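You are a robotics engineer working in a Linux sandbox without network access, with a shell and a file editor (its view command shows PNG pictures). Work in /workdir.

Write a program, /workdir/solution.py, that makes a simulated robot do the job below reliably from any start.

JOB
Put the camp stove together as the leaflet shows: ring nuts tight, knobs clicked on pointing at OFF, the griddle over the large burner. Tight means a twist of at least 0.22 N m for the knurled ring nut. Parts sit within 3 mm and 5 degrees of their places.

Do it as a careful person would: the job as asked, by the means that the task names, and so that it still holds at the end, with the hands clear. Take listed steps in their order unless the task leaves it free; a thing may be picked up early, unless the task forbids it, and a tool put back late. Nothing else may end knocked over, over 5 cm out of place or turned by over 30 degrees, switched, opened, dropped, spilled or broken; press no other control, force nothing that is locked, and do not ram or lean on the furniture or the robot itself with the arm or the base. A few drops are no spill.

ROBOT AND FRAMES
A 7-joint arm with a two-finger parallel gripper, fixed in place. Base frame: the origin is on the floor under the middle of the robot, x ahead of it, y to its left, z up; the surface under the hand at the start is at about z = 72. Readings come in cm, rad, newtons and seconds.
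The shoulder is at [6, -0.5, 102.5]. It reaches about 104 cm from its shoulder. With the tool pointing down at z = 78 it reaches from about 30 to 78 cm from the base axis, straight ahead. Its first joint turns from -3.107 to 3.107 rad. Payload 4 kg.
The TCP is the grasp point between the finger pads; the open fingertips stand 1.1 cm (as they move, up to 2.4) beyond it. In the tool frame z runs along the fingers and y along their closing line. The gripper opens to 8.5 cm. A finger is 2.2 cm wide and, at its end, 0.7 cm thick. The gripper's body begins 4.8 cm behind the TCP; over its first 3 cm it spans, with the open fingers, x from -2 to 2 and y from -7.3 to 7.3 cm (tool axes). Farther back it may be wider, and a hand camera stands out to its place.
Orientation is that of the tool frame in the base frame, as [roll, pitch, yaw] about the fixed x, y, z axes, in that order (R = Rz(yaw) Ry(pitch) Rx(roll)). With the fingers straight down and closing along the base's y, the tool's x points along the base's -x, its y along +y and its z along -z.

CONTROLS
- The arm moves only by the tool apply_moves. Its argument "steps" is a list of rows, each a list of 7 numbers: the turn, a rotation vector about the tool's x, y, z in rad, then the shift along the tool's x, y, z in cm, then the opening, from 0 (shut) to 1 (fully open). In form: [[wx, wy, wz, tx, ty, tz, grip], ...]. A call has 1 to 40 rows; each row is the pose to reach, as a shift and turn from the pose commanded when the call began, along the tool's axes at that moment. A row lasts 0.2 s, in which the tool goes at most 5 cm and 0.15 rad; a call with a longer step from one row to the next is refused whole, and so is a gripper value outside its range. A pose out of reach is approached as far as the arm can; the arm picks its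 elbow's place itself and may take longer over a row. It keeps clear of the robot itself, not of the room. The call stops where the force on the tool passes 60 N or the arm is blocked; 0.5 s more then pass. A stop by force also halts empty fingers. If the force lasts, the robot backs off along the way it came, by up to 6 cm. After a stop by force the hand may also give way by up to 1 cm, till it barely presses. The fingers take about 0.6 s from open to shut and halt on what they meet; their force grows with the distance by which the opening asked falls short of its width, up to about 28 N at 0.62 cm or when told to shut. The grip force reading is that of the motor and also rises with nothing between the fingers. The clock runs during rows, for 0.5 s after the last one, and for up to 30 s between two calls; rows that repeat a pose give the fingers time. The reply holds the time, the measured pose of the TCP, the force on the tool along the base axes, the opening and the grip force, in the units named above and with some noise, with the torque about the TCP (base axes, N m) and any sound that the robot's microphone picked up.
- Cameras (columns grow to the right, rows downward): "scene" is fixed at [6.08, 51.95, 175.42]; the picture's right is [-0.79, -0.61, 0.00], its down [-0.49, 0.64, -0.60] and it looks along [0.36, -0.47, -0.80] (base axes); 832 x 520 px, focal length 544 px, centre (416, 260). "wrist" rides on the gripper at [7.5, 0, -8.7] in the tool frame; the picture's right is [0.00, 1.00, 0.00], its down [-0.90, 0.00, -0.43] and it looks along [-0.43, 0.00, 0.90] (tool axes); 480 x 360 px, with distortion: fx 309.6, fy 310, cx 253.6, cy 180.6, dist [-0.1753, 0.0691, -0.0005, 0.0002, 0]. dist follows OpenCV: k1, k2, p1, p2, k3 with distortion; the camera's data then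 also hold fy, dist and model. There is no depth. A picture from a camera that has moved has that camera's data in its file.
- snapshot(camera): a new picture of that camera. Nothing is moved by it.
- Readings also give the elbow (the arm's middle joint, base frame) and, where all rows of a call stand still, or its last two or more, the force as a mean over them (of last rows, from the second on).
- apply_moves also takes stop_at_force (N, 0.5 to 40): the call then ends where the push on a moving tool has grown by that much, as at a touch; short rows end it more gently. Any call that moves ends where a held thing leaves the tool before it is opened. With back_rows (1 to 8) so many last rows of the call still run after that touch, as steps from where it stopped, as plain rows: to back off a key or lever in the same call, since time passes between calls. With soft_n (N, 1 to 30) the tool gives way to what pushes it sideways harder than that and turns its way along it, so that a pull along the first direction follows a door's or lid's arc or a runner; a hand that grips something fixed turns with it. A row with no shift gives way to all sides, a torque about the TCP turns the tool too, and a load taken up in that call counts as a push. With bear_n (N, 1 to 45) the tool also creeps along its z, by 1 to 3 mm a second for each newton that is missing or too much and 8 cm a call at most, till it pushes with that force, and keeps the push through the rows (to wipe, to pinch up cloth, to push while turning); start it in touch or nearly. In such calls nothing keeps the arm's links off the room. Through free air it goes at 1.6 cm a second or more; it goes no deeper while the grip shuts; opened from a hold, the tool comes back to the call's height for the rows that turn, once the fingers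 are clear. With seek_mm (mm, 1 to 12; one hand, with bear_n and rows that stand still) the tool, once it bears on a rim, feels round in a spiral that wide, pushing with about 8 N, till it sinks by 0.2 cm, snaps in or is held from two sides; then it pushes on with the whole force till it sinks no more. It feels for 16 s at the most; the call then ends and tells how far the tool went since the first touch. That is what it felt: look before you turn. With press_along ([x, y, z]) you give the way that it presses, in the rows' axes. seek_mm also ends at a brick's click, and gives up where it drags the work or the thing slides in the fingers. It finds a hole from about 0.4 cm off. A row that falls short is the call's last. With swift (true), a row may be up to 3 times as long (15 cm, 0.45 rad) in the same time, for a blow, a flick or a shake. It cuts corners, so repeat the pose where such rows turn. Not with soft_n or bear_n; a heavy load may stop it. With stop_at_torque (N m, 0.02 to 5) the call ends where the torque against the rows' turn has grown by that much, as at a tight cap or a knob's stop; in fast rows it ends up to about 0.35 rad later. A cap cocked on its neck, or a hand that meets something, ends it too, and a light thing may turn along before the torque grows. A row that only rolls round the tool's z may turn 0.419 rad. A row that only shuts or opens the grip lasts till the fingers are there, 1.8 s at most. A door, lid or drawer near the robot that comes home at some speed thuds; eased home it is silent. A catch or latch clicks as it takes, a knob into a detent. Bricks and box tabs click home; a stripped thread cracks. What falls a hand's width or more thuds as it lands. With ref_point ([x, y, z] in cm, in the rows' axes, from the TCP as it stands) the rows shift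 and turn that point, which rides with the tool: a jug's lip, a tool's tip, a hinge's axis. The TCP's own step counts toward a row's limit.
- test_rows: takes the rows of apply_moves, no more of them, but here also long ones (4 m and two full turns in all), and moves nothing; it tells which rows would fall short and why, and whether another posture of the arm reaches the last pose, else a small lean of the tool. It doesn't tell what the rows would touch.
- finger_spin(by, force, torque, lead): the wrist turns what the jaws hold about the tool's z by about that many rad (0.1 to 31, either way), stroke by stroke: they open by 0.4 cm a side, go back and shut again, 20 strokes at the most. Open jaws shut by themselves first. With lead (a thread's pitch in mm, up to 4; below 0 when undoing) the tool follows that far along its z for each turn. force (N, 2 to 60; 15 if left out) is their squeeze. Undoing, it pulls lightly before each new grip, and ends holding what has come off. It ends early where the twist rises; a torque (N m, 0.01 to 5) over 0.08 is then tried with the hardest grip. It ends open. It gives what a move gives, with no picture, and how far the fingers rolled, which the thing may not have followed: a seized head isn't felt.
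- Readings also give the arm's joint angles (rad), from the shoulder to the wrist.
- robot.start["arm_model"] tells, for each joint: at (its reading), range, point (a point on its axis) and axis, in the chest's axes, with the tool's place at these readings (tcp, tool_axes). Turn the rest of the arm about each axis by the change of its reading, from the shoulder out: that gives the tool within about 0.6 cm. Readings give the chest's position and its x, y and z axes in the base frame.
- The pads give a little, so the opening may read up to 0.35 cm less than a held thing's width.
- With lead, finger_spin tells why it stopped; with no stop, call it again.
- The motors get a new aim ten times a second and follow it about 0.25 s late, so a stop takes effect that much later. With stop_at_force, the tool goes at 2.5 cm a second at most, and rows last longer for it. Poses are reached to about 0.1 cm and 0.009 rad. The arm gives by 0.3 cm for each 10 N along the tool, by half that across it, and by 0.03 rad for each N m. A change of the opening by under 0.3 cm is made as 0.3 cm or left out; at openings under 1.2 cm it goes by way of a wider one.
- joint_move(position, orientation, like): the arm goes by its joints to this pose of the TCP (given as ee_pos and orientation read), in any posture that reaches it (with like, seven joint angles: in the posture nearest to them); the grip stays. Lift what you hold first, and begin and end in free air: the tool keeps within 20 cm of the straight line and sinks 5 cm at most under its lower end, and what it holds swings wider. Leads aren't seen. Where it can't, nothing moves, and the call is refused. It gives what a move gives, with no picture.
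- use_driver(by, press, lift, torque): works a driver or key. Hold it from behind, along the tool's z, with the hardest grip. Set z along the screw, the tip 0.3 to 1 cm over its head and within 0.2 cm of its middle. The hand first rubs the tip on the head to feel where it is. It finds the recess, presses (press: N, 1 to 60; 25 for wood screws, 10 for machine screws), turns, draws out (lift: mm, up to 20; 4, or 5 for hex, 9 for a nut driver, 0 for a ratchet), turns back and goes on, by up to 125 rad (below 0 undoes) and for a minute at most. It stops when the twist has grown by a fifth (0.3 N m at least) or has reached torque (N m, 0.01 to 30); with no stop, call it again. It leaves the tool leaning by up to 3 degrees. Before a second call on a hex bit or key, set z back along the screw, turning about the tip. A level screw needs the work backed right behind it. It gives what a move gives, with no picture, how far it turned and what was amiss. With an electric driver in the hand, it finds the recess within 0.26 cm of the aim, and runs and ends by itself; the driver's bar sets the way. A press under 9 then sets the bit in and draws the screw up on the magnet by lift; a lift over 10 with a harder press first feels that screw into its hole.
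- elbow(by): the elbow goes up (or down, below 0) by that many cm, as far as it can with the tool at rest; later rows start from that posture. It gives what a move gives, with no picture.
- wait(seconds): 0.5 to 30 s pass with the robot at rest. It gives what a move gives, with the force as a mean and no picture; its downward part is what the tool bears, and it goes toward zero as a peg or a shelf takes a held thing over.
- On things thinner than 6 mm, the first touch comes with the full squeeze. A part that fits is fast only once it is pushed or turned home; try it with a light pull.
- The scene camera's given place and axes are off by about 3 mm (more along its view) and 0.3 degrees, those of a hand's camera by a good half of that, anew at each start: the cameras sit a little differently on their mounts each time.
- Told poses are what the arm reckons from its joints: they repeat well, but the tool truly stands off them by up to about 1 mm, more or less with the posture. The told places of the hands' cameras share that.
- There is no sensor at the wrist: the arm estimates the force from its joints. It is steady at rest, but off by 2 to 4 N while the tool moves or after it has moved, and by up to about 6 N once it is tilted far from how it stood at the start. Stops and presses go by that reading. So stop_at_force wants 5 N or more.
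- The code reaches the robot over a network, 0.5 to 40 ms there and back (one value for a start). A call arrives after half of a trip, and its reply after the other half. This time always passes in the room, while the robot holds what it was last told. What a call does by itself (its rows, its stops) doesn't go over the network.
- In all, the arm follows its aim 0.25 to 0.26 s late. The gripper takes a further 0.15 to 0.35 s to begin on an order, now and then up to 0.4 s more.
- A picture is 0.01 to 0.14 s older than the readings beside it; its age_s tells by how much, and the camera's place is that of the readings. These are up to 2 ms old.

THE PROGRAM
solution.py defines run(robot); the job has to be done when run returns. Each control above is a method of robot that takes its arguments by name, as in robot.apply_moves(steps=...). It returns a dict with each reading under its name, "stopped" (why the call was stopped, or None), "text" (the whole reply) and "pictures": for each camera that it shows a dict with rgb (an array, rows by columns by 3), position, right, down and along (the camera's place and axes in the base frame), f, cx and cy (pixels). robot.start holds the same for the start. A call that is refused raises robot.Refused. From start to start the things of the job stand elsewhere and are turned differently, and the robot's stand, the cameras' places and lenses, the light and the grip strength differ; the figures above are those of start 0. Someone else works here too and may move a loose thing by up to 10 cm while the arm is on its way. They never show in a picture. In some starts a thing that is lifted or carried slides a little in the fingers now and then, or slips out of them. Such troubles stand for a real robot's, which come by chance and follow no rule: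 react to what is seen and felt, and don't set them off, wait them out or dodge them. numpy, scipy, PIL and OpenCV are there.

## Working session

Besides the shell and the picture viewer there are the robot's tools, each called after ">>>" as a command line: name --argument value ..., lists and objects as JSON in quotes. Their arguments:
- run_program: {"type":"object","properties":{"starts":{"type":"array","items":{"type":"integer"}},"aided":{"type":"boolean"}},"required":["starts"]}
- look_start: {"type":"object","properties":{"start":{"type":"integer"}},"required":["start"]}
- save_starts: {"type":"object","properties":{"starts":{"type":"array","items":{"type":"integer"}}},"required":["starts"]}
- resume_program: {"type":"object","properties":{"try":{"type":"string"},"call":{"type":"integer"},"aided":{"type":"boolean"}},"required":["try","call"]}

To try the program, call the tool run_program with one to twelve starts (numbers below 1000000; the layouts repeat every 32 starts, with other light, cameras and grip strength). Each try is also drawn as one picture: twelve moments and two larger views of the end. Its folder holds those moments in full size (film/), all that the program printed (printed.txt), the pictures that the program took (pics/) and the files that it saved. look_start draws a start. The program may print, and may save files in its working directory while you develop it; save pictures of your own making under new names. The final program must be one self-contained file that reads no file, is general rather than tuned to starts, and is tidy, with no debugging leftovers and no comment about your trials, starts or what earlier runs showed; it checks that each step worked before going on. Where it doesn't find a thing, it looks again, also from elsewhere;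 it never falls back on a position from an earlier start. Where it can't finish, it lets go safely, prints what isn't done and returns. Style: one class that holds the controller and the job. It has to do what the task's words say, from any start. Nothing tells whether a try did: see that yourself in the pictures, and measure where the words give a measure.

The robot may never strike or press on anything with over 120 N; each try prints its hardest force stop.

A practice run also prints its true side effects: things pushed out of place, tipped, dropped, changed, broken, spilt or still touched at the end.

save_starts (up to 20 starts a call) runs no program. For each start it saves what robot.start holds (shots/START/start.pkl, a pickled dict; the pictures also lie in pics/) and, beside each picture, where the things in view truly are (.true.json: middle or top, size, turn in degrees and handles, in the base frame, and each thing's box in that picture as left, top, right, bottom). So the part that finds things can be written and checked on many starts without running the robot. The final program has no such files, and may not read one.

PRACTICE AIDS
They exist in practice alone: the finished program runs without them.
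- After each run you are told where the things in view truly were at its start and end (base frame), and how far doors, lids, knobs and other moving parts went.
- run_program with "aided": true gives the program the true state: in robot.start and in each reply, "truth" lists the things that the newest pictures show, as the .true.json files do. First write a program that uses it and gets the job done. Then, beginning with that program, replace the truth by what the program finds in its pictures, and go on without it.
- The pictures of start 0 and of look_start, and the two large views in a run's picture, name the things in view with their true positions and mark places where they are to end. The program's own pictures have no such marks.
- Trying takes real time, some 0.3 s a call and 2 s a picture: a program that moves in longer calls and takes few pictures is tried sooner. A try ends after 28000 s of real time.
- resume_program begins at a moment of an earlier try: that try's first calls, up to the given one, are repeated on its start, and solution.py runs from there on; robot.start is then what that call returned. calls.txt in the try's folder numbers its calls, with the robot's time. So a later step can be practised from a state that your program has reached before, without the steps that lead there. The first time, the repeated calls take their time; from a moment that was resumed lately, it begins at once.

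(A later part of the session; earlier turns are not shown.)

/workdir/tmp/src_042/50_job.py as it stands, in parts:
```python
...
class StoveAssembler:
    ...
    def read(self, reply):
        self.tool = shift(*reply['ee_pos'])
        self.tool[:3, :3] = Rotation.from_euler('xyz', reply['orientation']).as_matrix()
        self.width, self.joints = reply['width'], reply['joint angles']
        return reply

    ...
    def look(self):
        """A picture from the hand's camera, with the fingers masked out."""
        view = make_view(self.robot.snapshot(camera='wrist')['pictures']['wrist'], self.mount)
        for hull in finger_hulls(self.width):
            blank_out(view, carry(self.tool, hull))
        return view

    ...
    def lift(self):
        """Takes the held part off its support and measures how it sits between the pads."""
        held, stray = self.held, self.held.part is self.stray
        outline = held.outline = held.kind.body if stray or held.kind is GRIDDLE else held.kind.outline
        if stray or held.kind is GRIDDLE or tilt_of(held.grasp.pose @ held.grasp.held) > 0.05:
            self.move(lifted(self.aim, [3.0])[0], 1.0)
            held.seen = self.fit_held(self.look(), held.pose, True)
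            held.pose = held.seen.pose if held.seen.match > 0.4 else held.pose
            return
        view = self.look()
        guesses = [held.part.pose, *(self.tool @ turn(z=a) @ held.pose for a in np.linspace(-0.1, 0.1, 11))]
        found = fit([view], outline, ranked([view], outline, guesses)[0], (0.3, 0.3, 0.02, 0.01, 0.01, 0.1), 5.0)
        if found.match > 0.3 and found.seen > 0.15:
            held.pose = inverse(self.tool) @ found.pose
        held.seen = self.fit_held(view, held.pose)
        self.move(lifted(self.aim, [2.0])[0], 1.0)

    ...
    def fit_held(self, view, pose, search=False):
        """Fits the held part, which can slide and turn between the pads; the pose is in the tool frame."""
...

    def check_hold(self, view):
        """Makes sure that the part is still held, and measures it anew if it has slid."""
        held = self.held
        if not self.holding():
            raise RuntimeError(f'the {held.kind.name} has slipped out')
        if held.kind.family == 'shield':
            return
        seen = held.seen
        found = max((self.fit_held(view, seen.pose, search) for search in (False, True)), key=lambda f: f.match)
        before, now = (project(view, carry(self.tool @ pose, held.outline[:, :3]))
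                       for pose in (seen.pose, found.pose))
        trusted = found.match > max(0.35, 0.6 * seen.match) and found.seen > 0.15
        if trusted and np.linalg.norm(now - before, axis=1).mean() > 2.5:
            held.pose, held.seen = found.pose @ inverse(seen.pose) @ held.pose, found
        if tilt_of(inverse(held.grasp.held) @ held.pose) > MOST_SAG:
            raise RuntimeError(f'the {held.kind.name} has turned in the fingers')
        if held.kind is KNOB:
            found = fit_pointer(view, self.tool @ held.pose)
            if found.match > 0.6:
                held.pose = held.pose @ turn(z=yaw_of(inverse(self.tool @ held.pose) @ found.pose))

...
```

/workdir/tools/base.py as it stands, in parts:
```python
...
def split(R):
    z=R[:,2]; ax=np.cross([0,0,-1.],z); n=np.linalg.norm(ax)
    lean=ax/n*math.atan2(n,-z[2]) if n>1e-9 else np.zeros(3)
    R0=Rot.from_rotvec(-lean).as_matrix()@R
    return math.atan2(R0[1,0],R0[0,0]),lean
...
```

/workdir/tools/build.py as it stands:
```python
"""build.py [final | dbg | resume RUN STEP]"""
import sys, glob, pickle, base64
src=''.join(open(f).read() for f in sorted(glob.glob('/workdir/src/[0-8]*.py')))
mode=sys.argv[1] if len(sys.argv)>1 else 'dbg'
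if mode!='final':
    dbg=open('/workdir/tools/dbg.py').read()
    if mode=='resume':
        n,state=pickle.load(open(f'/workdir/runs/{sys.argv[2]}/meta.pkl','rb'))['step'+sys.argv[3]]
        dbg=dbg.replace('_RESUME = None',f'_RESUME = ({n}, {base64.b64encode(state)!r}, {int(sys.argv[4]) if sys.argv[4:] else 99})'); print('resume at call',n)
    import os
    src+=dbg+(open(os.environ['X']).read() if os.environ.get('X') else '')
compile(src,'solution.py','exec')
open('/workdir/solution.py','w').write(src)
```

```bash
cd /workdir; python3 - <<'E'
import glob,re
from collections import defaultdict
D=defaultdict(list)
for f in sorted(glob.glob('runs/04[23]_*/log.txt')+glob.glob('runs/037_*/log.txt')):
    kind=None
    L=open(f).read().split('\n')
    for i,l in enumerate(L):
        m=re.search(r'STEP \d+ (.*)',l)
        if m: kind=m.group(1)
        m=re.search(r'picked w \S+ \[(.*?)\] vs plan (.*)',l)
        if m and 'shield' not in kind:
            v=float(m.group(1).split(',')[-1]); D[kind].append(v)
            if v<0.45: print(f.split('/')[1],kind,l[14:150],'||',L[i+1][14:110])
import numpy as np
for k,v in D.items(): print(k,len(v),np.percentile(v,[0,10,50,100]))
E
grep -h "SLID" runs/04[23]_*/log.txt | cut -c1-150
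```

```text
037_start158 small burner top   picked w 4.0 [0.41, 0.41] vs plan [-0.13 -0.03 -0.12] [-0.2  0.1  0.1] free [-0.03 -0.03 -0.09] [-0.2 -0.  -0.1] ||   hold  m0.79 | m0.80  w 4.0 
042_start171 drip bowl   picked w 0.14 [0.37, 0.41] vs plan [-0.15 -0.23 -0.11] [ 1.8  0.1 -4. ] free [-0.02 -0.02  0.04] [-1.1  0.6 -0.5] || OUT OF REACH put_on [33.93, 42.85, 88.0] [0.539, 0.628, -0.258, 1.714, -0.471, 0.777, 2.63]
042_start176 small burner top   picked w 4.0 [0.43, 0.44] vs plan [ 0.01 -0.06 -0.09] [-0.   0.1  0.1] free [-0.02  0.   -0.06] [ 0.1 -0.   0. ] ||   hold  m0.79 | m0.81  w 4.0 
042_start177 ring nut   picked w 3.31 [0.43, 0.44] vs plan [-0.   -0.03 -0.  ] [-0. -0. -0.] free [0.01 0.01 0.01] [-0.1  0.4  0. ] ||   hold  m0.81 | m0.81  w 3.31 
043_start186 pan support   picked w 2.07 [0.43, 0.43] vs plan [ 0.1   0.02 -0.05] [-0.5 -0.2 -0. ] free [-0.01  0.    0.04] [-0.1 -0.   0. ] ||   hold  m0.50 | m0.49  w 2.07 
043_start186 griddle   picked w 0.39 [0.65, 0.42] vs plan [ 0.08  0.16 -0.25] [-3.9 -0.7  0. ] free [0. 0. 0.] [-0. -0. -0.] ||   hold  m0.43 | m0.33  w 0.39 
043_start192 griddle   picked w 0.41 [0.63, 0.34] vs plan [ 0. -0.  0.] [0. 0. 0.] free [ 0.09  0.11 -0.48] [-7.2 -0.8  0. ] ||   hold SLID m0.33 | m0.77 [-0.07 -0.23  0.34] [7.1 0.3 0.1] w 0.41 
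drip bowl 76 [0.41 0.73 0.85 0.97]
ring nut 72 [0.44  0.641 0.73  0.86 ]
large burner cup 36 [0.68 0.72 0.79 0.86]
small burner cup 36 [0.68  0.725 0.8   0.89 ]
large flame ring 36 [0.73  0.755 0.79  0.86 ]
small flame ring 38 [0.72  0.767 0.81  0.86 ]
large burner top 37 [0.61  0.656 0.74  0.86 ]
small burner top 40 [0.41  0.469 0.64  0.89 ]
pan support 76 [0.43 0.51 0.55 0.63]
knob 76 [0.65  0.77  0.855 0.92 ]
griddle 37 [0.34  0.614 0.72  0.82 ]
[  56  115.3]   hold SLID m0.86 | m0.85 [-0.06  0.02 -0.14] [0.9 1.8 0. ] w 0.35 
[  74  144.3]   hold SLID m0.50 | m0.79 [-0.1  -0.11 -0.36] [ 2.4  1.2 -0. ] w 0.32 
[ 251  756.2]   hold SLID m0.51 | m0.49 [-0.21 -0.03  0.06] [-0.7  1.4  0.4] w 2.09 
[ 313  855.9]   hold SLID m0.86 | m0.89 | m0.92 [-0.03 -0.09 -0.13] [-0.6 -0.9 -0.4] w 2.99 
[  54  109.8]   hold SLID m0.29 | m0.47 [ 0.11 -0.19 -0.84] [-1.3  3.  -0.9] w 0.2 
[  72  140.1]   hold SLID m0.42 | m0.75 [-0.19  0.15 -0.63] [-3. -1.  0.] w 0.2 
[ 184  409.9]   hold SLID m0.59 | m0.55 [-0.02  0.02 -0.2 ] [ 0.5  2.8 -0.5] w 0.25 
[ 252  876.1]   hold SLID m0.51 | m0.54 [-0.44 -0.17 -0.81] [ 0.1  1.5 -0. ] w 5.18 
[ 254  877.8]   hold SLID m0.55 | m0.72 [0.58 0.34 0.83] [1.  0.5 0. ] w 5.18 
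[ 346 1004.9]   hold SLID m0.97 | m0.91 [-0.17  0.05 -0.07] [ 0.6 -2.  -0. ] w 4.0 
[ 368 1035.7]   hold SLID m0.59 | m0.59 [ 0.19 -0.09 -0.01] [-0.1 -0.6 -0.1] w 2.09 
[ 404 1096.7]   hold SLID m0.89 | m0.88 | m0.99 [-0.16 -0.03  0.08] [ 0.6  1.  -0.1] w 2.92 
[ 430 1140.1]   hold SLID m0.94 | m0.92 | m0.98 [-0.09  0.11  0.02] [0.4 0.4 0.1] w 2.99 
[  57  118.1]   hold SLID m0.86 | m0.86 [-0.03 -0.04 -0.19] [2.8 0.1 0.1] w 0.37 
[  75  150.3]   hold SLID m0.54 | m0.84 [-0.14 -0.13 -0.18] [-2.  -0.2 -0.1] w 0.44 
[ 143  596.7]   hold SLID m0.82 | m0.82 [-0.07 -0.06 -0.01] [ 0.4 -0.3  0. ] w 5.2 
[ 235  722.6]   hold SLID m0.80 | m0.85 [-0.07  0.04 -0.05] [-5.5 -6.   0. ] w 4.0 
[ 237  723.9]   hold SLID m0.71 | m0.81 [ 0.05 -0.06 -0.01] [ 4.8  4.5 -0.1] w 4.0 
[ 273  780.4]   hold SLID m0.56 | m0.56 [-0.12  0.01 -0.11] [-0.  -0.2 -0.1] w 2.07 
[ 375  943.1]   hold SLID m0.67 | m0.67 [ 0.14 -0.05  0.02] [ 0.1 -0.2 -0. ] w 0.39 
[  58  117.0]   hold SLID m0.88 | m0.78 [ 0.02 -0.08 -0.17] [-2.4  1.7 -0. ] w 0.35 
[  77  148.3]   hold SLID m0.55 | m0.83 [-0.11 -0.04 -0.22] [0.4 2.2 0.1] w 0.45 
[ 145  595.2]   hold SLID m0.77 | m0.77 [ 0.05 -0.1   0.  ] [ 0.2 -0.  -0. ] w 5.15 
[ 235  715.1]   hold SLID m0.88 | m0.91 [ 0.01  0.24 -0.24] [-1.5  0.6  0. ] w 3.95 
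[ 291  803.8]   hold SLID m0.87 | m0.91 | m0.97 [-0.03  0.18  0.02] [-0.   0.1  1.1] w 3.0 
[ 315  840.8]   hold SLID m0.86 | m0.86 | m0.97 [0.01 0.14 0.06] [0.7 0.4 0.7] w 3.0 
[  56  113.6]   hold SLID m0.49 | m0.76 [-0.09 -0.04 -0.27] [1.7 0.3 0. ] w 0.32 
[ 144  600.8]   hold SLID m0.80 | m0.79 [-0.12  0.   -0.01] [ 0.6  0.1 -0. ] w 5.08 
[ 315  862.9]   hold SLID m0.85 | m0.85 | m0.97 [ 0.11 -0.04  0.07] [-0.7 -1.   0.8] w 3.04 
[  58  149.4]   hold SLID m0.57 | m0.78 [-0.01 -0.06 -0.37] [2.6 1.5 0. ] w 0.24 
[  76  181.8]   hold SLID m0.59 | m0.91 [-0.1   0.03 -0.23] [-1.7  0.9 -0. ] w 0.41 
[ 121  416.2]   hold SLID m0.77 | m0.77 [-0.13  0.11 -0.1 ] [ 1.9  0.4 -0. ] w 3.36 
[ 146  632.9]   hold SLID m0.80 | m0.71 [-0.11 -0.   -0.  ] [0.5 0.1 0. ] w 5.11 
[ 164  660.5]   hold SLID m0.77 | m0.77 [-0.13  0.08  0.02] [ 0.4  0.3 -0. ] w 3.79 
[ 201  713.3]   hold SLID m0.94 | m0.92 [-0.13  0.13 -0.03] [0.7 0.6 0. ] w 3.72 
[ 237  766.4]   hold SLID m0.36 | m0.72 [-0.32  0.27 -0.2 ] [-6.6 -6.  -0. ] w 4.01 
[ 239  768.0]   hold SLID m0.59 | m0.64 [-0.02  0.06 -0.11] [6.6 6.3 0. ] w 4.01 
[ 277  828.2]   hold SLID m0.44 | m0.52 [0.02 0.2  0.03] [-0.1 -0.8 -0.1] w 2.09 
[ 295  855.7]   hold SLID m0.44 | m0.87 | m0.97 [0.   0.21 0.01] [-0.9  0.5  0.6] w 3.0 
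[ 321  892.8]   hold SLID m0.91 | m0.90 | m0.97 [-0.12  0.03  0.01] [-0.1  0.2 -0.2] w 2.93 
[  56  107.9]   hold SLID m0.50 | m0.73 [-0.01 -0.03 -0.25] [ 1.   2.1 -0. ] w 0.36 
[  74  139.7]   hold SLID m0.62 | m0.89 [-0.09 -0.02 -0.31] [-2.  -0.3  0. ] w 0.36 
[ 117  369.8]   hold SLID m0.82 | m0.79 [-0.17 -0.01 -0.07] [ 1.1  0.8 -0. ] w 3.4 
[ 251  745.6]   hold SLID m0.26 | m0.40 [-0.09  0.06 -0.97] [ 0.3  1.  -0.6] w 2.12 
[ 287  801.6]   hold SLID m0.89 | m0.90 | m0.97 [0.01 0.12 0.02] [0.5 0.2 0.4] w 3.0 
[ 364  942.3]   hold SLID m0.72 | m0.80 [ 0.    0.03 -0.28] [-0.2  0.   0. ] w 0.4 
[  74  141.8]   hold SLID m0.33 | m0.54 [ 0.08 -0.01 -0.52] [-0.5  0.6 -0. ] w 0.32 
[  76  143.5]   hold SLID m0.53 | m0.74 [-0.01 -0.05  0.14] [-1.   2.6  0.2] w 0.32 
[ 186  670.9]   hold SLID m0.71 | m0.72 [-0.07  0.12 -0.1 ] [0.7 2.3 0. ] w 5.18 
[ 290  842.8]   hold SLID m0.41 | m0.51 [ 0.07  0.02 -0.27] [ 0.1 -0.5 -0.1] w 2.09 
[  54  106.4]   hold SLID m0.35 | m0.51 [ 0.06 -0.05 -0.39] [-2.5 -0.5 -0.9] w 0.25 
[  56  108.0]   hold SLID m0.48 | m0.70 [-0.04 -0.01 -0.  ] [-0.3  3.6  1.1] w 0.25 
[  75  136.8]   hold SLID m0.42 | m0.58 [-0.07 -0.22 -0.32] [0.9 0.3 0.2] w 0.37 
[  77  138.5]   hold SLID m0.55 | m0.79 [ 0.01 -0.04  0.07] [2.  1.4 0.2] w 0.37 
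[ 136  412.4]   hold SLID m0.82 | m0.80 [-0.18  0.   -0.07] [ 1.5  1.6 -0. ] w 3.29 
[ 333  869.0]   hold SLID m0.74 | m0.69 | m0.98 [-0.06 -0.17  0.04] [-1.3  0.4  3.9] w 2.94 
[  56  113.3]   hold SLID m0.48 | m0.64 [-0.06  0.04 -0.14] [0.7 1.7 0. ] w 0.36 
[ 116  221.2]   hold SLID m0.80 | m0.80 [-0.04 -0.08 -0.05] [ 0.7 -0.3 -0. ] w 3.4 
[ 342  988.0]   hold SLID m0.59 | m0.59 [-0.12 -0.08 -0.02] [-0.1 -0.2 -0.2] w 2.07 
[ 379 1049.9]   hold SLID m0.90 | m0.90 | m0.97 [ 0.15  0.09 -0.09] [0.8 0.5 0.2] w 2.99 
[  59  118.1]   hold SLID m0.38 | m0.55 [-0.06 -0.16 -0.78] [ 2.2  0.4 -0.1] w 0.2 
[  61  119.9]   hold SLID m0.59 | m0.90 [0.05 0.13 0.24] [ 3.3 -0.3  0.2] w 0.2 
[  79  150.6]   hold SLID m0.41 | m0.58 [-0.01  0.19 -0.83] [-0.9  2.   0.6] w 0.24 
[  81  152.4]   hold SLID m0.59 | m0.82 [-0.02 -0.07  0.2 ] [-2.7  0.9 -0.4] w 0.24 
[ 242  861.1]   hold SLID m0.58 | m0.86 [-0.15  0.18 -0.06] [-2.3 -1.5  0. ] w 3.96 
[ 345 1021.7]   hold SLID m0.74 | m0.72 [ 0.02  0.16 -0.05] [0.  0.4 0.1] w 0.4 
[  57  120.6]   hold SLID m0.84 | m0.83 [ 0.   -0.01 -0.16] [-2.3 -0.4 -0. ] w 0.32 
[  75  148.2]   hold SLID m0.36 | m0.83 [ 0.02  0.04 -0.33] [ 2.7  0.2 -0.2] w 0.36 
[ 118  377.1]   hold SLID m0.87 | m0.85 [ 0.11  0.11 -0.01] [ 0.8 -0.4  0. ] w 3.32 
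[ 145  593.4]   hold SLID m0.81 | m0.72 [ 0.06  0.13 -0.03] [ 0.2 -0.   0. ] w 5.16 
[ 166  623.1]   hold SLID m0.78 | m0.71 [-0.02  0.13  0.02] [0.3 0.3 0. ] w 3.76 
[ 186  651.5]   hold SLID m0.75 | m0.74 [ 0.01  0.19 -0.03] [1.4 0.3 0. ] w 5.16 
[ 296  812.1]   hold SLID m0.81 | m0.77 | m0.99 [-0.11 -0.11 -0.05] [ 1.2  1.5 -3.4] w 2.92 
[ 320  851.9]   hold SLID m0.92 | m0.93 | m0.98 [-0.22  0.05 -0.03] [ 0.1  0.1 -0.3] w 3.0 
[  78  158.3]   hold SLID m0.58 | m0.82 [-0.04  0.07 -0.25] [-0.5  1.5  0. ] w 0.44 
[ 146  602.2]   hold SLID m0.82 | m0.82 [-0.09 -0.02 -0.04] [1.1 0.1 0. ] w 5.2 
[ 182  654.0]   hold SLID m0.81 | m0.84 [-0.11  0.03 -0.08] [2.1 0.8 0. ] w 5.17 
[ 246  757.8]   hold SLID m0.78 | m0.87 [-0.02 -0.04  0.04] [ 5.4 -0.1 -0.1] w 5.32 
[ 264  781.7]   hold SLID m0.47 | m0.85 [-0.23 -0.05 -0.17] [ 0.4 -4.9  0. ] w 3.96 
[ 342  902.2]   hold SLID m0.73 | m0.73 | m0.92 [-0.17 -0.01  0.04] [-0.5  0.6  1.9] w 2.92 
[  59  126.0]   hold SLID m0.78 | m0.88 [-0.05 -0.03 -0.21] [-1.9 -0.6 -0.1] w 0.43 
[  77  154.8]   hold SLID m0.51 | m0.55 [-0.01 -0.06 -0.52] [ 0.   1.  -0.2] w 0.27 
[  79  156.5]   hold SLID m0.60 | m0.83 [-0.04  0.01  0.18] [2.5 1.1 0.4] w 0.27 
[ 147  613.1]   hold SLID m0.36 | m0.83 [-0.14  0.03  0.56] [ 0.3  0.3 -0. ] w 5.16 
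[ 219  715.4]   hold SLID m0.73 | m0.85 [ 0.02 -0.04 -0.33] [-1.   0.2  0. ] w 5.32 
[ 239  741.9]   hold SLID m0.75 | m0.77 [-0.19 -0.04 -0.07] [-0.5 -7.3 -0. ] w 3.97 
[ 241  743.2]   hold SLID m0.71 | m0.80 [0.16 0.01 0.01] [0.1 6.  0. ] w 3.97 
[ 295  828.0]   hold SLID m0.79 | m0.77 | m0.98 [ 0.04 -0.07 -0.04] [ 0.5  0.9 -0.6] w 2.92 
[ 321  867.4]   hold SLID m0.85 | m0.84 | m0.97 [ 0.06 -0.11 -0.  ] [0.  0.3 0.1] w 3.0 
[  55  120.0]   hold SLID m0.54 | m0.85 [ 0.03 -0.05 -0.24] [1.  2.2 0. ] w 0.32 
[  88  180.8]   hold SLID m0.57 | m0.82 [ 0.01 -0.03 -0.35] [1.4 2.5 0. ] w 0.27 
[ 247  757.2]   hold SLID m0.48 | m0.88 [-0.43 -0.1  -0.38] [ 0.7 -0.2 -0. ] w 4.0 
[  57  115.6]   hold SLID m0.78 | m0.78 [-0.08  0.01 -0.14] [-0.8  1.9 -0. ] w 0.45 
[  76  145.1]   hold SLID m0.78 | m0.79 [ 0.02 -0.07 -0.26] [ 1.1  1.1 -0. ] w 0.39 
[ 264  792.2]   hold SLID m0.82 | m0.83 [ 0.03 -0.08 -0.2 ] [-0. -0.  0.] w 3.96 
[ 282  817.9]   hold SLID m0.52 | m0.53 [-0.19 -0.05  0.09] [-1.4  1.1  0. ] w 2.07 
[ 343  912.5]   hold SLID m0.79 | m0.80 | m0.76 [ 0.06  0.18 -0.22] [-1.  -1.2  0.3] w 3.03 
[ 371  953.3]   hold SLID m0.41 | m0.55 [ 0.03 -0.16  0.15] [ 4.3  0.5 -0. ] w 0.39 
[  57  119.4]   hold SLID m0.43 | m0.62 [-0.02  0.06 -0.53] [-0.8  1.2  0.2] w 0.29 
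[  59  121.0]   hold SLID m0.60 | m0.81 [-0.05  0.01  0.15] [-2.3  0.7 -0.3] w 0.29 
[  79  158.0]   hold SLID m0.37 | m0.58 [ 0.22  0.03 -0.65] [-0.2  0.4  0. ] w 0.4 
[ 254  756.6]   hold SLID m0.88 | m0.88 [ 0.03  0.14 -0.01] [-0.4 -0.2 -0. ] w 3.97 
[ 290  810.2]   hold SLID m0.25 | m0.43 [-0.18 -0.11 -0.66] [-0.7  0.   0. ] w 2.11 
[  58  145.4]   hold SLID m0.56 | m0.85 [ 0.18  0.01 -0.43] [-0.3  1.6 -0.2] w 0.4 
[ 108  251.0]   hold SLID m0.54 | m0.85 [ 0.05  0.07 -0.22] [ 1.2 -1.6  0.1] w 0.4 
[ 352 1004.8]   hold SLID m0.56 | m0.57 [ 0.02 -0.11  0.16] [-1.2  0.3 -0.1] w 2.08 
[ 488 1295.6]   hold SLID m0.88 | m0.88 | m0.98 [-0.15  0.01 -0.02] [ 0.5  0.3 -0.5] w 3.0 
[ 513 1333.5]   hold SLID m0.82 | m0.82 | m0.99 [-0.08  0.06 -0.11] [-1.4 -0.6  5.6] w 2.97 
[  54  118.4]   hold SLID m0.24 | m0.71 [-0.17  0.12 -0.67] [-2.2 -0.4  0.2] w 0.23 
[  61  126.8]   hold SLID m0.85 | m0.85 [ 0.19 -0.2   0.27] [-1.3 -0.2  0.1] w 0.23 
[  89  169.3]   hold SLID m0.65 | m0.94 [ 0.07 -0.01 -0.23] [-1.5 -0.8 -0. ] w 0.43 
[ 132  412.7]   hold SLID m0.82 | m0.83 [ 0.07 -0.06 -0.05] [-0.1  0.2 -0. ] w 3.39 
[ 193  679.3]   hold SLID m0.87 | m0.87 [ 0.05 -0.04 -0.09] [ 0.1  0.5 -0. ] w 5.15 
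[ 283  817.7]   hold SLID m0.53 | m0.53 [-0.05 -0.1   0.13] [-1.1  0.4 -0.2] w 2.07 
[ 319  875.6]   hold SLID m0.91 | m0.90 | m0.99 [-0.12 -0.15  0.01] [ 0.1 -0.5 -0. ] w 3.0 
[ 343  909.8]   hold SLID m0.94 | m0.94 | m0.98 [ 0.05 -0.1   0.04] [-0.4 -0.4  0.4] w 2.92 
[ 367  945.6]   hold SLID m0.35 | m0.69 [-0.04 -0.17  0.04] [-0.   0.3  0. ] w 0.39 
[  55  121.3]   hold SLID m0.90 | m0.92 [-0.01  0.05 -0.28] [-1.8 -0.6 -0. ] w 0.4 
[  73  151.7]   hold SLID m0.58 | m0.87 [-0.02 -0.09 -0.22] [-0.2  2.1 -0. ] w 0.43 
[ 301  867.3]   hold SLID m0.33 | m0.91 | m0.98 [ 0.05  0.18 -0.05] [ 0.1 -0.3  0.9] w 3.04 
[ 331  908.4]   hold SLID m0.94 | m0.94 | m0.98 [ 0.11  0.05 -0.02] [ 0.3 -0.3  0. ] w 2.92 
[  59  126.6]   hold SLID m0.95 | m0.90 [ 0.04 -0.02 -0.14] [-1.7  1.  -0. ] w 0.4 
[  78  157.9]   hold SLID m0.33 | m0.57 [ 0.06 -0.13 -0.66] [-0.3  1.3 -0.2] w 0.2 
[  80  159.6]   hold SLID m0.62 | m0.87 [-0.17  0.06  0.3 ] [1.6 2.9 0.4] w 0.2 
[ 148  613.6]   hold SLID m0.80 | m0.80 [ 0.09 -0.07  0.  ] [0.4 0.  0. ] w 5.21 
[ 317  868.5]   hold SLID m0.93 | m0.93 | m0.98 [-0.02  0.15 -0.06] [-0.3 -0.   0.3] w 3.0 
[  54  116.7]   hold SLID m0.85 | m0.83 [ 0.    0.   -0.15] [-1.1  1.9  0. ] w 0.41 
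[  72  147.4]   hold SLID m0.45 | m0.60 [ 0.02 -0.04 -0.39] [-0.2  0.7 -0.1] w 0.2 
[ 285  805.6]   hold SLID m0.94 | m0.94 | m0.99 [-0.13 -0.01 -0.01] [ 0.2  0.1 -0.5] w 2.99 
[ 334  874.8]   hold SLID m0.33 | m0.77 [-0.07 -0.23  0.34] [7.1 0.3 0.1] w 0.41 
```

```bash
cd /workdir; python3 - <<'E'
p='/workdir/src/50_job.py'; s=open(p).read()
def sub(a,b):
    global s
    assert s.count(a)==1,a
    s=s.replace(a,b)
sub("""            held.seen = self.fit_held(self.look(), held.pose, True)
            held.pose = held.seen.pose if held.seen.match > 0.4 else held.pose
            return
""","""            held.seen = self.find_held(self.look(), held.pose)
            if held.seen.match > 0.4:
                held.pose = held.seen.pose
            held.seen.pose = held.pose
            return
""")
sub("""    def check_hold(self, view):
""","""    def find_held(self, view, pose):
        \"\"\"The better of two fits of the held part: from a pose, and from a search round it.\"\"\"
        return max((self.fit_held(view, pose, search) for search in (False, True)), key=lambda found: found.match)

    def check_hold(self, view):
""")
sub("""        found = max((self.fit_held(view, seen.pose, search) for search in (False, True)), key=lambda f: f.match)
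""","""        found = self.find_held(view, seen.pose)
""")
open(p,'w').write(s)
E
python3 tools/build.py resume 043_start192 14 1
```

```text
resume at call 323
```

>>> resume_program --try "043_start192" --call 323 --aided true

```text
start 192: the program ran to its end; ended at 886 s after 19 calls; force stops 0; side effects: none; picture: runs/044_start192/film.png
truly, at the start (base frame, cm): camp stove body middle [50.0, -1.2, 75.9], turned -90.0 degrees; drip bowl middle [66.2, -27.7, 72.7], turned 151.0 degrees; large burner cup middle [45.0, -54.6, 73.2], turned -125.0 degrees; large flame ring middle [48.4, -25.7, 72.7], turned -71.0 degrees; large burner top middle [31.0, 14.3, 72.6], turned 157.0 degrees; pan support middle [68.7, 29.5, 75.3], turned -106.0 degrees; drip bowl middle [66.5, -41.9, 72.7], turned 92.0 degrees; small burner cup middle [35.1, -14.6, 73.2], turned 138.0 degrees; small flame ring middle [51.5, -34.4, 72.7], turned 13.0 degrees; small burner top middle [43.6, -34.5, 72.6], turned -7.0 degrees; pan support middle [53.7, 42.8, 75.3], turned 164.0 degrees; short wind shield middle [65.9, 2.1, 78.0], turned -91.0 degrees; short wind shield middle [65.7, -12.7, 78.0], turned -91.0 degrees; long wind shield middle [70.0, -5.4, 78.0], turned -91.0 degrees; pitta griddle middle [49.4, 23.4, 73.8], turned -130.0 degrees; knurled ring nut middle [37.5, -23.1, 72.5], turned -63.0 degrees
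truly, at the end (base frame, cm): camp stove body middle [50.0, -1.2, 75.9], turned -90.0 degrees; drip bowl middle [51.0, -8.4, 77.7], turned 91.0 degrees; large burner cup middle [50.9, 6.0, 79.8], turned -35.0 degrees; pan support middle [50.9, 6.0, 80.3], turned -90.0 degrees; drip bowl middle [51.0, 6.0, 77.7], turned 138.0 degrees; small burner cup middle [51.0, -8.4, 79.8], turned 153.0 degrees; small flame ring middle [51.0, -8.3, 81.2], turned 44.0 degrees; small burner top middle [50.9, -8.3, 82.0], turned 24.0 degrees; pan support middle [50.9, -8.5, 80.3], turned 90.0 degrees; short wind shield middle [65.9, 2.1, 78.0], turned -91.0 degrees; short wind shield middle [65.7, -12.7, 78.0], turned -91.0 degrees; long wind shield middle [70.0, -5.4, 78.0], turned -91.0 degrees; pitta griddle middle [51.0, 6.0, 84.7], turned -90.0 degrees; knurled ring nut middle [51.0, -8.4, 77.8], turned -35.0 degrees; control knob middle [41.7, 2.7, 78.4], turned -90.0 degrees; knurled ring nut middle [50.9, 6.0, 77.8], turned 90.0 degrees
fitted 15, 0 notes
```

```bash
cd /workdir; cut -c1-200 runs/044_start192/log.txt; grep -n "STEP 15" -A45 runs/043_start182/log.txt | cut -c1-200; grep -h "press 12" runs/043*/log.txt | awk '{print $(NF>0?7:1)}' | head -0; grep -h "press 12" runs/043*/log.txt | cut -c15-100
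```

```text
[ 323    0.0] STEP 14 griddle
[ 323    0.0]   plan r48 az34 roll0.28 lean[-0.  0.] room 5.00 cpu 0.0
[ 325  861.4]   confirm m0.73 s0.95 [ 0.03 -0.07  0.  ] [0.  0.  0.2] TRUE d[-0.05  0.01  0.  ] tilt 0 yaw -130.0/-39
[ 325  861.4]   plan r48 az34 roll0.29 lean[-0. -0.] room 5.00 cpu 0.0
[ 327  863.5]   confirm m0.68 s0.81 [-0.04 -0.04  0.  ] [ 0.   0.  -0.4] TRUE d[0.01 0.02 0.  ] tilt 0 yaw -130.0/-40
[ 332  869.5]   picked w 0.41 [0.65, 0.65] vs plan [-0.03  0.04 -0.07] [-0.2  0.2  0. ] free [0. 0. 0.] [0. 0. 0.]
[ 334  874.8]   hold  m0.79 | m0.79  w 0.41 TRUE d[0.02 0.02 0.1 ] tilt 0 yaw -90.0/0
[ 334  874.8]   follow r40 az8 roll1.42 lean[-0.  0.] m0.87 s0.48 [ 0.03 -0.02 -0.  ] [0. 0. 0.]
[ 336  876.9]   hold  m0.73 | m0.72  w 0.41 TRUE d[-0.    0.01  0.04] tilt 0 yaw -90.0/0
[ 338  881.3]   press 6.0 gap -0.08 xy [ 0.04 -0.02] stopped [-0.1, -1.3, -1.9]
[ 341  884.1]   seat True m0.78 s0.94 [ 0.05  0.04 -0.01] [ 0.  -0.2  0. ] TRUE d[ 0.07  0.01 -0.  ] tilt 0 yaw -90.0/0
[ 342  886.2] END fitted 15 cpu 3
201:[ 347  890.9] STEP 15 short wind shield
202-[ 351  906.2] OUT OF REACH find_shield/look_at [56.89, -0.69, 98.84] [-0.469, 0.536, -0.344, 1.443, -0.25, 1.169, 2.466]
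203-[ 351  906.2]   elbow [-0.737, 0.654, -0.843, 1.431, 0.086, 1.147, 2.197] [-0.469, 0.536, -0.344, 1.443, -0.25, 1.169, 2.466] [0.   0.04 0.03]
204-[ 354  908.0]   gap 0.80
205-[ 354  908.0]   gap 0.37
206-[ 354  908.0] find_rack [0.52 0.38 0.52 0.25]
207-[ 358  920.4] OUT OF REACH find_shield/measure_shield/look_at [58.65, 10.44, 92.9] [0.665, 0.588, 0.469, 1.55, 0.061, 0.918, -2.419]
208-[ 358  920.4]   elbow [0.972, 0.75, 1.056, 1.564, -0.435, 0.984, -2.011] [0.665, 0.588, 0.469, 1.55, 0.061, 0.918, -2.419] [0.04 0.   0.04]
209-[ 359  920.4]   shield r54 az11 roll-2.30 lean[18. -6.] m0.72 s1.00 [-0.01  0.    0.  ] [-0.1  0.   0. ] [-0.01  0.01  0.  ] [0. 0. 0.] 
210-[ 359  920.4]   plan r58 az10 roll-1.91 lean[-0.  0.] room 1.13 cpu 0.1
211-[ 361  922.3]   confirm m0.67 s1.00 [-0.   -0.01 -0.  ] [ 0.   0.  -0.1] 
212-[ 361  922.3]   plan r58 az10 roll-1.92 lean[-0. -0.] room 1.14 cpu 0.1
213-[ 363  924.3]   confirm m0.65 s1.00 [-0.   -0.09 -0.  ] [ 0.   0.  -0.3] 
214-[ 367  930.5] SLIP short wind shield tool [63.38, 9.89, 86.42] since grip 2.1 moved [ 0.07 -0.03  3.22]
215-[ 367  930.5] STOP apply_moves stopped in row 8: the held thing left the tool; the commanded pose is now the measured one w 0.0 F [-2.4, -0.5, -1.4]
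216-[ 367  930.5] MISHAP in pick : a move was stopped: stopped in row 8: the held thing left the tool; the commanded pose is now the measured one | ['m0.67 s1.00 [-0.   -0.04 -0.  ] [-0.3 -0.  -0.1]',
217-[ 367  930.5]    last stopped in row 8: the held thing left the tool; the commanded pose is now the measured one F [-2.4, -0.5, -1.4] T [0.19, -0.38, 0.03] w 0.0 miss [ 0.04 -0.03 -0.03] [-0.   0.
218-[ 372  943.3] OUT OF REACH find_shield/look_at [57.24, -0.54, 98.93] [-0.347, 0.524, -0.155, 1.431, -0.347, 1.203, 2.543]
219-[ 372  943.3]   elbow [-0.749, 0.679, -0.897, 1.415, 0.138, 1.159, 2.161] [-0.347, 0.524, -0.155, 1.431, -0.347, 1.203, 2.543] [ 0.03  0.08 -0.05]
220-[ 375  945.1] find_rack [0.42 0.38 0.38 0.27]
221-[ 379  958.4] OUT OF REACH find_shield/measure_shield/look_at [58.46, 10.55, 92.9] [0.468, 0.562, 0.143, 1.545, 0.295, 0.948, -2.616]
222-[ 379  958.4]   elbow [1.037, 0.826, 1.213, 1.567, -0.576, 1.044, -1.906] [0.468, 0.562, 0.143, 1.545, 0.295, 0.948, -2.616] [-0.03 -0.07  0.  ]
223-[ 380  958.4]   shield r54 az11 roll-2.30 lean[18. -7.] m0.67 s1.00 [-0.07  0.08 -0.02] [-0.1 -0.  -0.2] [-0.07  0.39 -0.02] [ 0.   0.  -0.2] 
224-[ 380  958.4]   plan r58 az10 roll-1.92 lean[ 2. -0.] room 1.10 cpu 0.1
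225-[ 382  960.3]   confirm m0.67 s1.00 [-0.01 -0.02  0.  ] [ 0.   0.  -0.2] 
226-[ 382  960.3]   plan r58 az10 roll-1.93 lean[ 2. -0.] room 1.12 cpu 0.1
227-[ 384  962.3]   confirm m0.68 s1.00 [ 0.   -0.13  0.01] [ 0.  0. -0.] 
228-[ 388  968.5]   picked w 0.24 [0.67, 0.68] vs plan [0. 0. 0.] [0. 0. 0.] free [0. 0. 0.] [0. 0. 0.]
229-[ 390  973.3]   hold    w 0.24 
230-[ 390  973.3]   follow r42 az20 roll-0.39 lean[-0.  0.] m0.56 s0.68 [ 0.03 -0.16 -0.  ] [ 0.  0. -0.]
231-[ 392  974.7]   hold    w 0.24 
232-[ 394  979.2]   press 12.0 gap -0.00 xy [0.02 0.07] no stop [-4.7, -2.7, 12.0]
233-[ 399  987.2] OUT OF REACH put_on/sits_at/measure_shield/look_at [47.03, 17.17, 97.25] [0.026, 0.454, -0.548, 1.593, 0.253, 1.173, 0.4]
234-[ 399  987.2]   elbow [-0.147, 0.534, -0.845, 1.587, 0.421, 1.222, 0.251] [0.026, 0.454, -0.548, 1.593, 0.253, 1.173, 0.4] [-0.07  0.01  0.09]
235-[ 402  991.7] OUT OF REACH put_on/sits_at/measure_shield/look_at [43.69, 17.29, 97.27] [0.265, 0.335, -0.222, 1.709, 0.087, 1.107, 1.513]
236-[ 402  991.7]   elbow [-0.134, 0.44, -0.808, 1.696, 0.351, 1.154, 1.258] [0.265, 0.335, -0.222, 1.709, 0.087, 1.107, 1.513] [ 0.01  0.   -0.02]
237-[ 403  991.7]   shield r41 az25 roll1.60 lean[-0.  0.] m0.78 s0.76 [0.04 0.22 0.02] [ 1.5  0.  -0.1] [0.04 0.19 0.02] [ 0.   0.  -0.1] 
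238-[ 403  991.7]   seat True m0.78 s0.76 [0.04 0.22 0.02] [ 1.5  0.  -0.1] 
239-[ 403  991.7] STEP 16 short wind shield
240-[ 407 1004.2] OUT OF REACH find_shield/measure_shield/look_at [56.53, -4.37, 93.08] [0.202, 0.496, 0.262, 1.632, 0.082, 0.902, -2.37]
241-[ 407 1004.2]   elbow [0.675, 0.674, 1.07, 1.655, -0.517, 0.993, -1.852] [0.202, 0.496, 0.262, 1.632, 0.082, 0.902, -2.37] [ 0.   -0.01  0.01]
242-[ 408 1004.2]   shield r51 az-5 roll-2.26 lean[13. -3.] m0.72 s0.86 [ 0.04  0.07 -0.  ] [ 0.  -0.  -0.4] [ 0.04  0.46 -0.  ] [ 0.   0.  -0.4] 
243-[ 408 1004.2]   plan r55 az-5 roll-1.67 lean[ 2. -0.] room 1.04 cpu 0.0
244-[ 410 1006.4]   confirm m0.69 s0.90 [-0.01 -0.08  0.  ] [ 0.   0.  -0.4] 
245-[ 410 1006.4]   plan r55 az-5 roll-1.68 lean[2. 0.] room 1.11 cpu 0.0
246-[ 412 1008.4]   confirm m0.70 s0.89 [ 0.01 -0.03  0.  ] [0.  0.  0.1] 
  press 12.0 gap -0.06 xy [0.14 0.03] no stop [0.4, 0.9, 9.5]
  press 12.0 gap 0.03 xy [0.01 0.01] stopped [-1.7, 1.1, 2.5]
  press 12.0 gap 0.02 xy [ 0.1  -0.02] no stop [-4.3, 0.9, 8.5]
  press 12.0 gap -0.00 xy [0.02 0.07] no stop [-4.7, -2.7, 12.0]
  press 12.0 gap -0.05 xy [-0.03 -0.04] no stop [-2.5, -0.3, 12.2]
  press 12.0 gap -0.03 xy [0.04 0.06] no stop [-3.0, -0.5, 8.4]
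  press 12.0 gap -0.00 xy [0.02 0.07] no stop [-1.0, -1.0, 8.4]
  press 12.0 gap -0.06 xy [0.07 0.1 ] no stop [-0.5, 1.1, 6.3]
  press 12.0 gap -0.07 xy [0.09 0.  ] no stop [1.5, -1.8, 5.3]
  press 12.0 gap -0.04 xy [-0.01  0.1 ] no stop [-0.8, 1.2, 8.1]
  press 12.0 gap 0.30 xy [-0.02  0.02] stopped [-0.4, 1.4, 1.7]
  press 12.0 gap 0.04 xy [0.04 0.05] no stop [-1.8, 0.5, 7.8]
  press 12.0 gap -0.05 xy [-0.06 -0.07] no stop [-3.7, -2.8, 7.3]
  press 12.0 gap -0.00 xy [0.03 0.05] no stop [-1.7, -1.5, 9.6]
  press 12.0 gap -0.03 xy [0.01 0.06] no stop [-0.9, -1.0, 6.7]
  press 12.0 gap 0.01 xy [-0.04 -0.01] no stop [-1.1, -2.7, 9.0]
  press 12.0 gap -0.05 xy [-0.04 -0.08] no stop [-2.5, -2.8, 5.9]
  press 12.0 gap -0.01 xy [-0.08  0.07] no stop [-2.4, -0.4, 6.4]
  press 12.0 gap -0.05 xy [0.05 0.01] no stop [-0.2, -0.2, 7.4]
  press 12.0 gap 0.03 xy [0.   0.02] stopped [0.8, -0.2, 1.4]
  press 12.0 gap -0.02 xy [ 0.06 -0.03] no stop [0.0, -0.5, 6.9]
  press 12.0 gap -0.00 xy [ 0.04 -0.  ] stopped [0.0, 2.2, 0.7]
  press 12.0 gap 0.03 xy [-0.04 -0.02] stopped [-0.9, 1.6, 1.9]
  press 12.0 gap -0.01 xy [ 0.06 -0.03] no stop [-1.7, 3.3, 9.8]
  press 12.0 gap 0.02 xy [-0.   -0.05] stopped [-0.6, -1.5, 0.8]
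  press 12.0 gap 0.09 xy [-0.12 -0.15] stopped [-3.2, -0.7, 1.9]
  press 12.0 gap 0.01 xy [-0.   -0.03] stopped [-0.2, 0.2, 0.3]
  press 12.0 gap -0.02 xy [-0.01 -0.06] no stop [-2.3, -4.8, 8.1]
  press 12.0 gap -0.03 xy [-0.03 -0.05] no stop [-2.8, -0.7, 6.2]
  press 12.0 gap -0.02 xy [0.03 0.03] no stop [-2.2, -1.5, 5.2]
  press 12.0 gap 0.01 xy [-0.   -0.03] stopped [-0.3, -0.7, 0.5]
  press 12.0 gap 0.03 xy [ 0.02 -0.04] no stop [-2.5, 2.6, 10.4]
  press 12.0 gap 0.10 xy [0.09 0.  ] no stop [-2.3, 0.9, 10.8]
  press 12.0 gap -0.03 xy [0.03 0.03] no stop [-1.5, 0.2, 7.4]
  press 12.0 gap -0.02 xy [0.07 0.  ] no stop [0.0, 0.2, 9.2]
  press 12.0 gap -0.02 xy [ 0.03 -0.01] no stop [-1.4, 1.3, 6.9]
```

```bash
cd /workdir; python3 tools/build.py final; awk 'length>120{print FILENAME": "FNR": "length}' solution.py; grep -n -i -E "start [0-9]|trial|debug|earlier|truth|open\(|pickle|print\(" solution.py; wc -l solution.py; md5sum solution.py; cp solution.py tmp/final_045.py
```

```text
1826:            print(f'Stopped, because {trouble}. Not fitted:', ', '.join(step.kind.name for step in steps))
1834 solution.py
6291b40c949edfc5dd2709e6d687f7e7  solution.py
```

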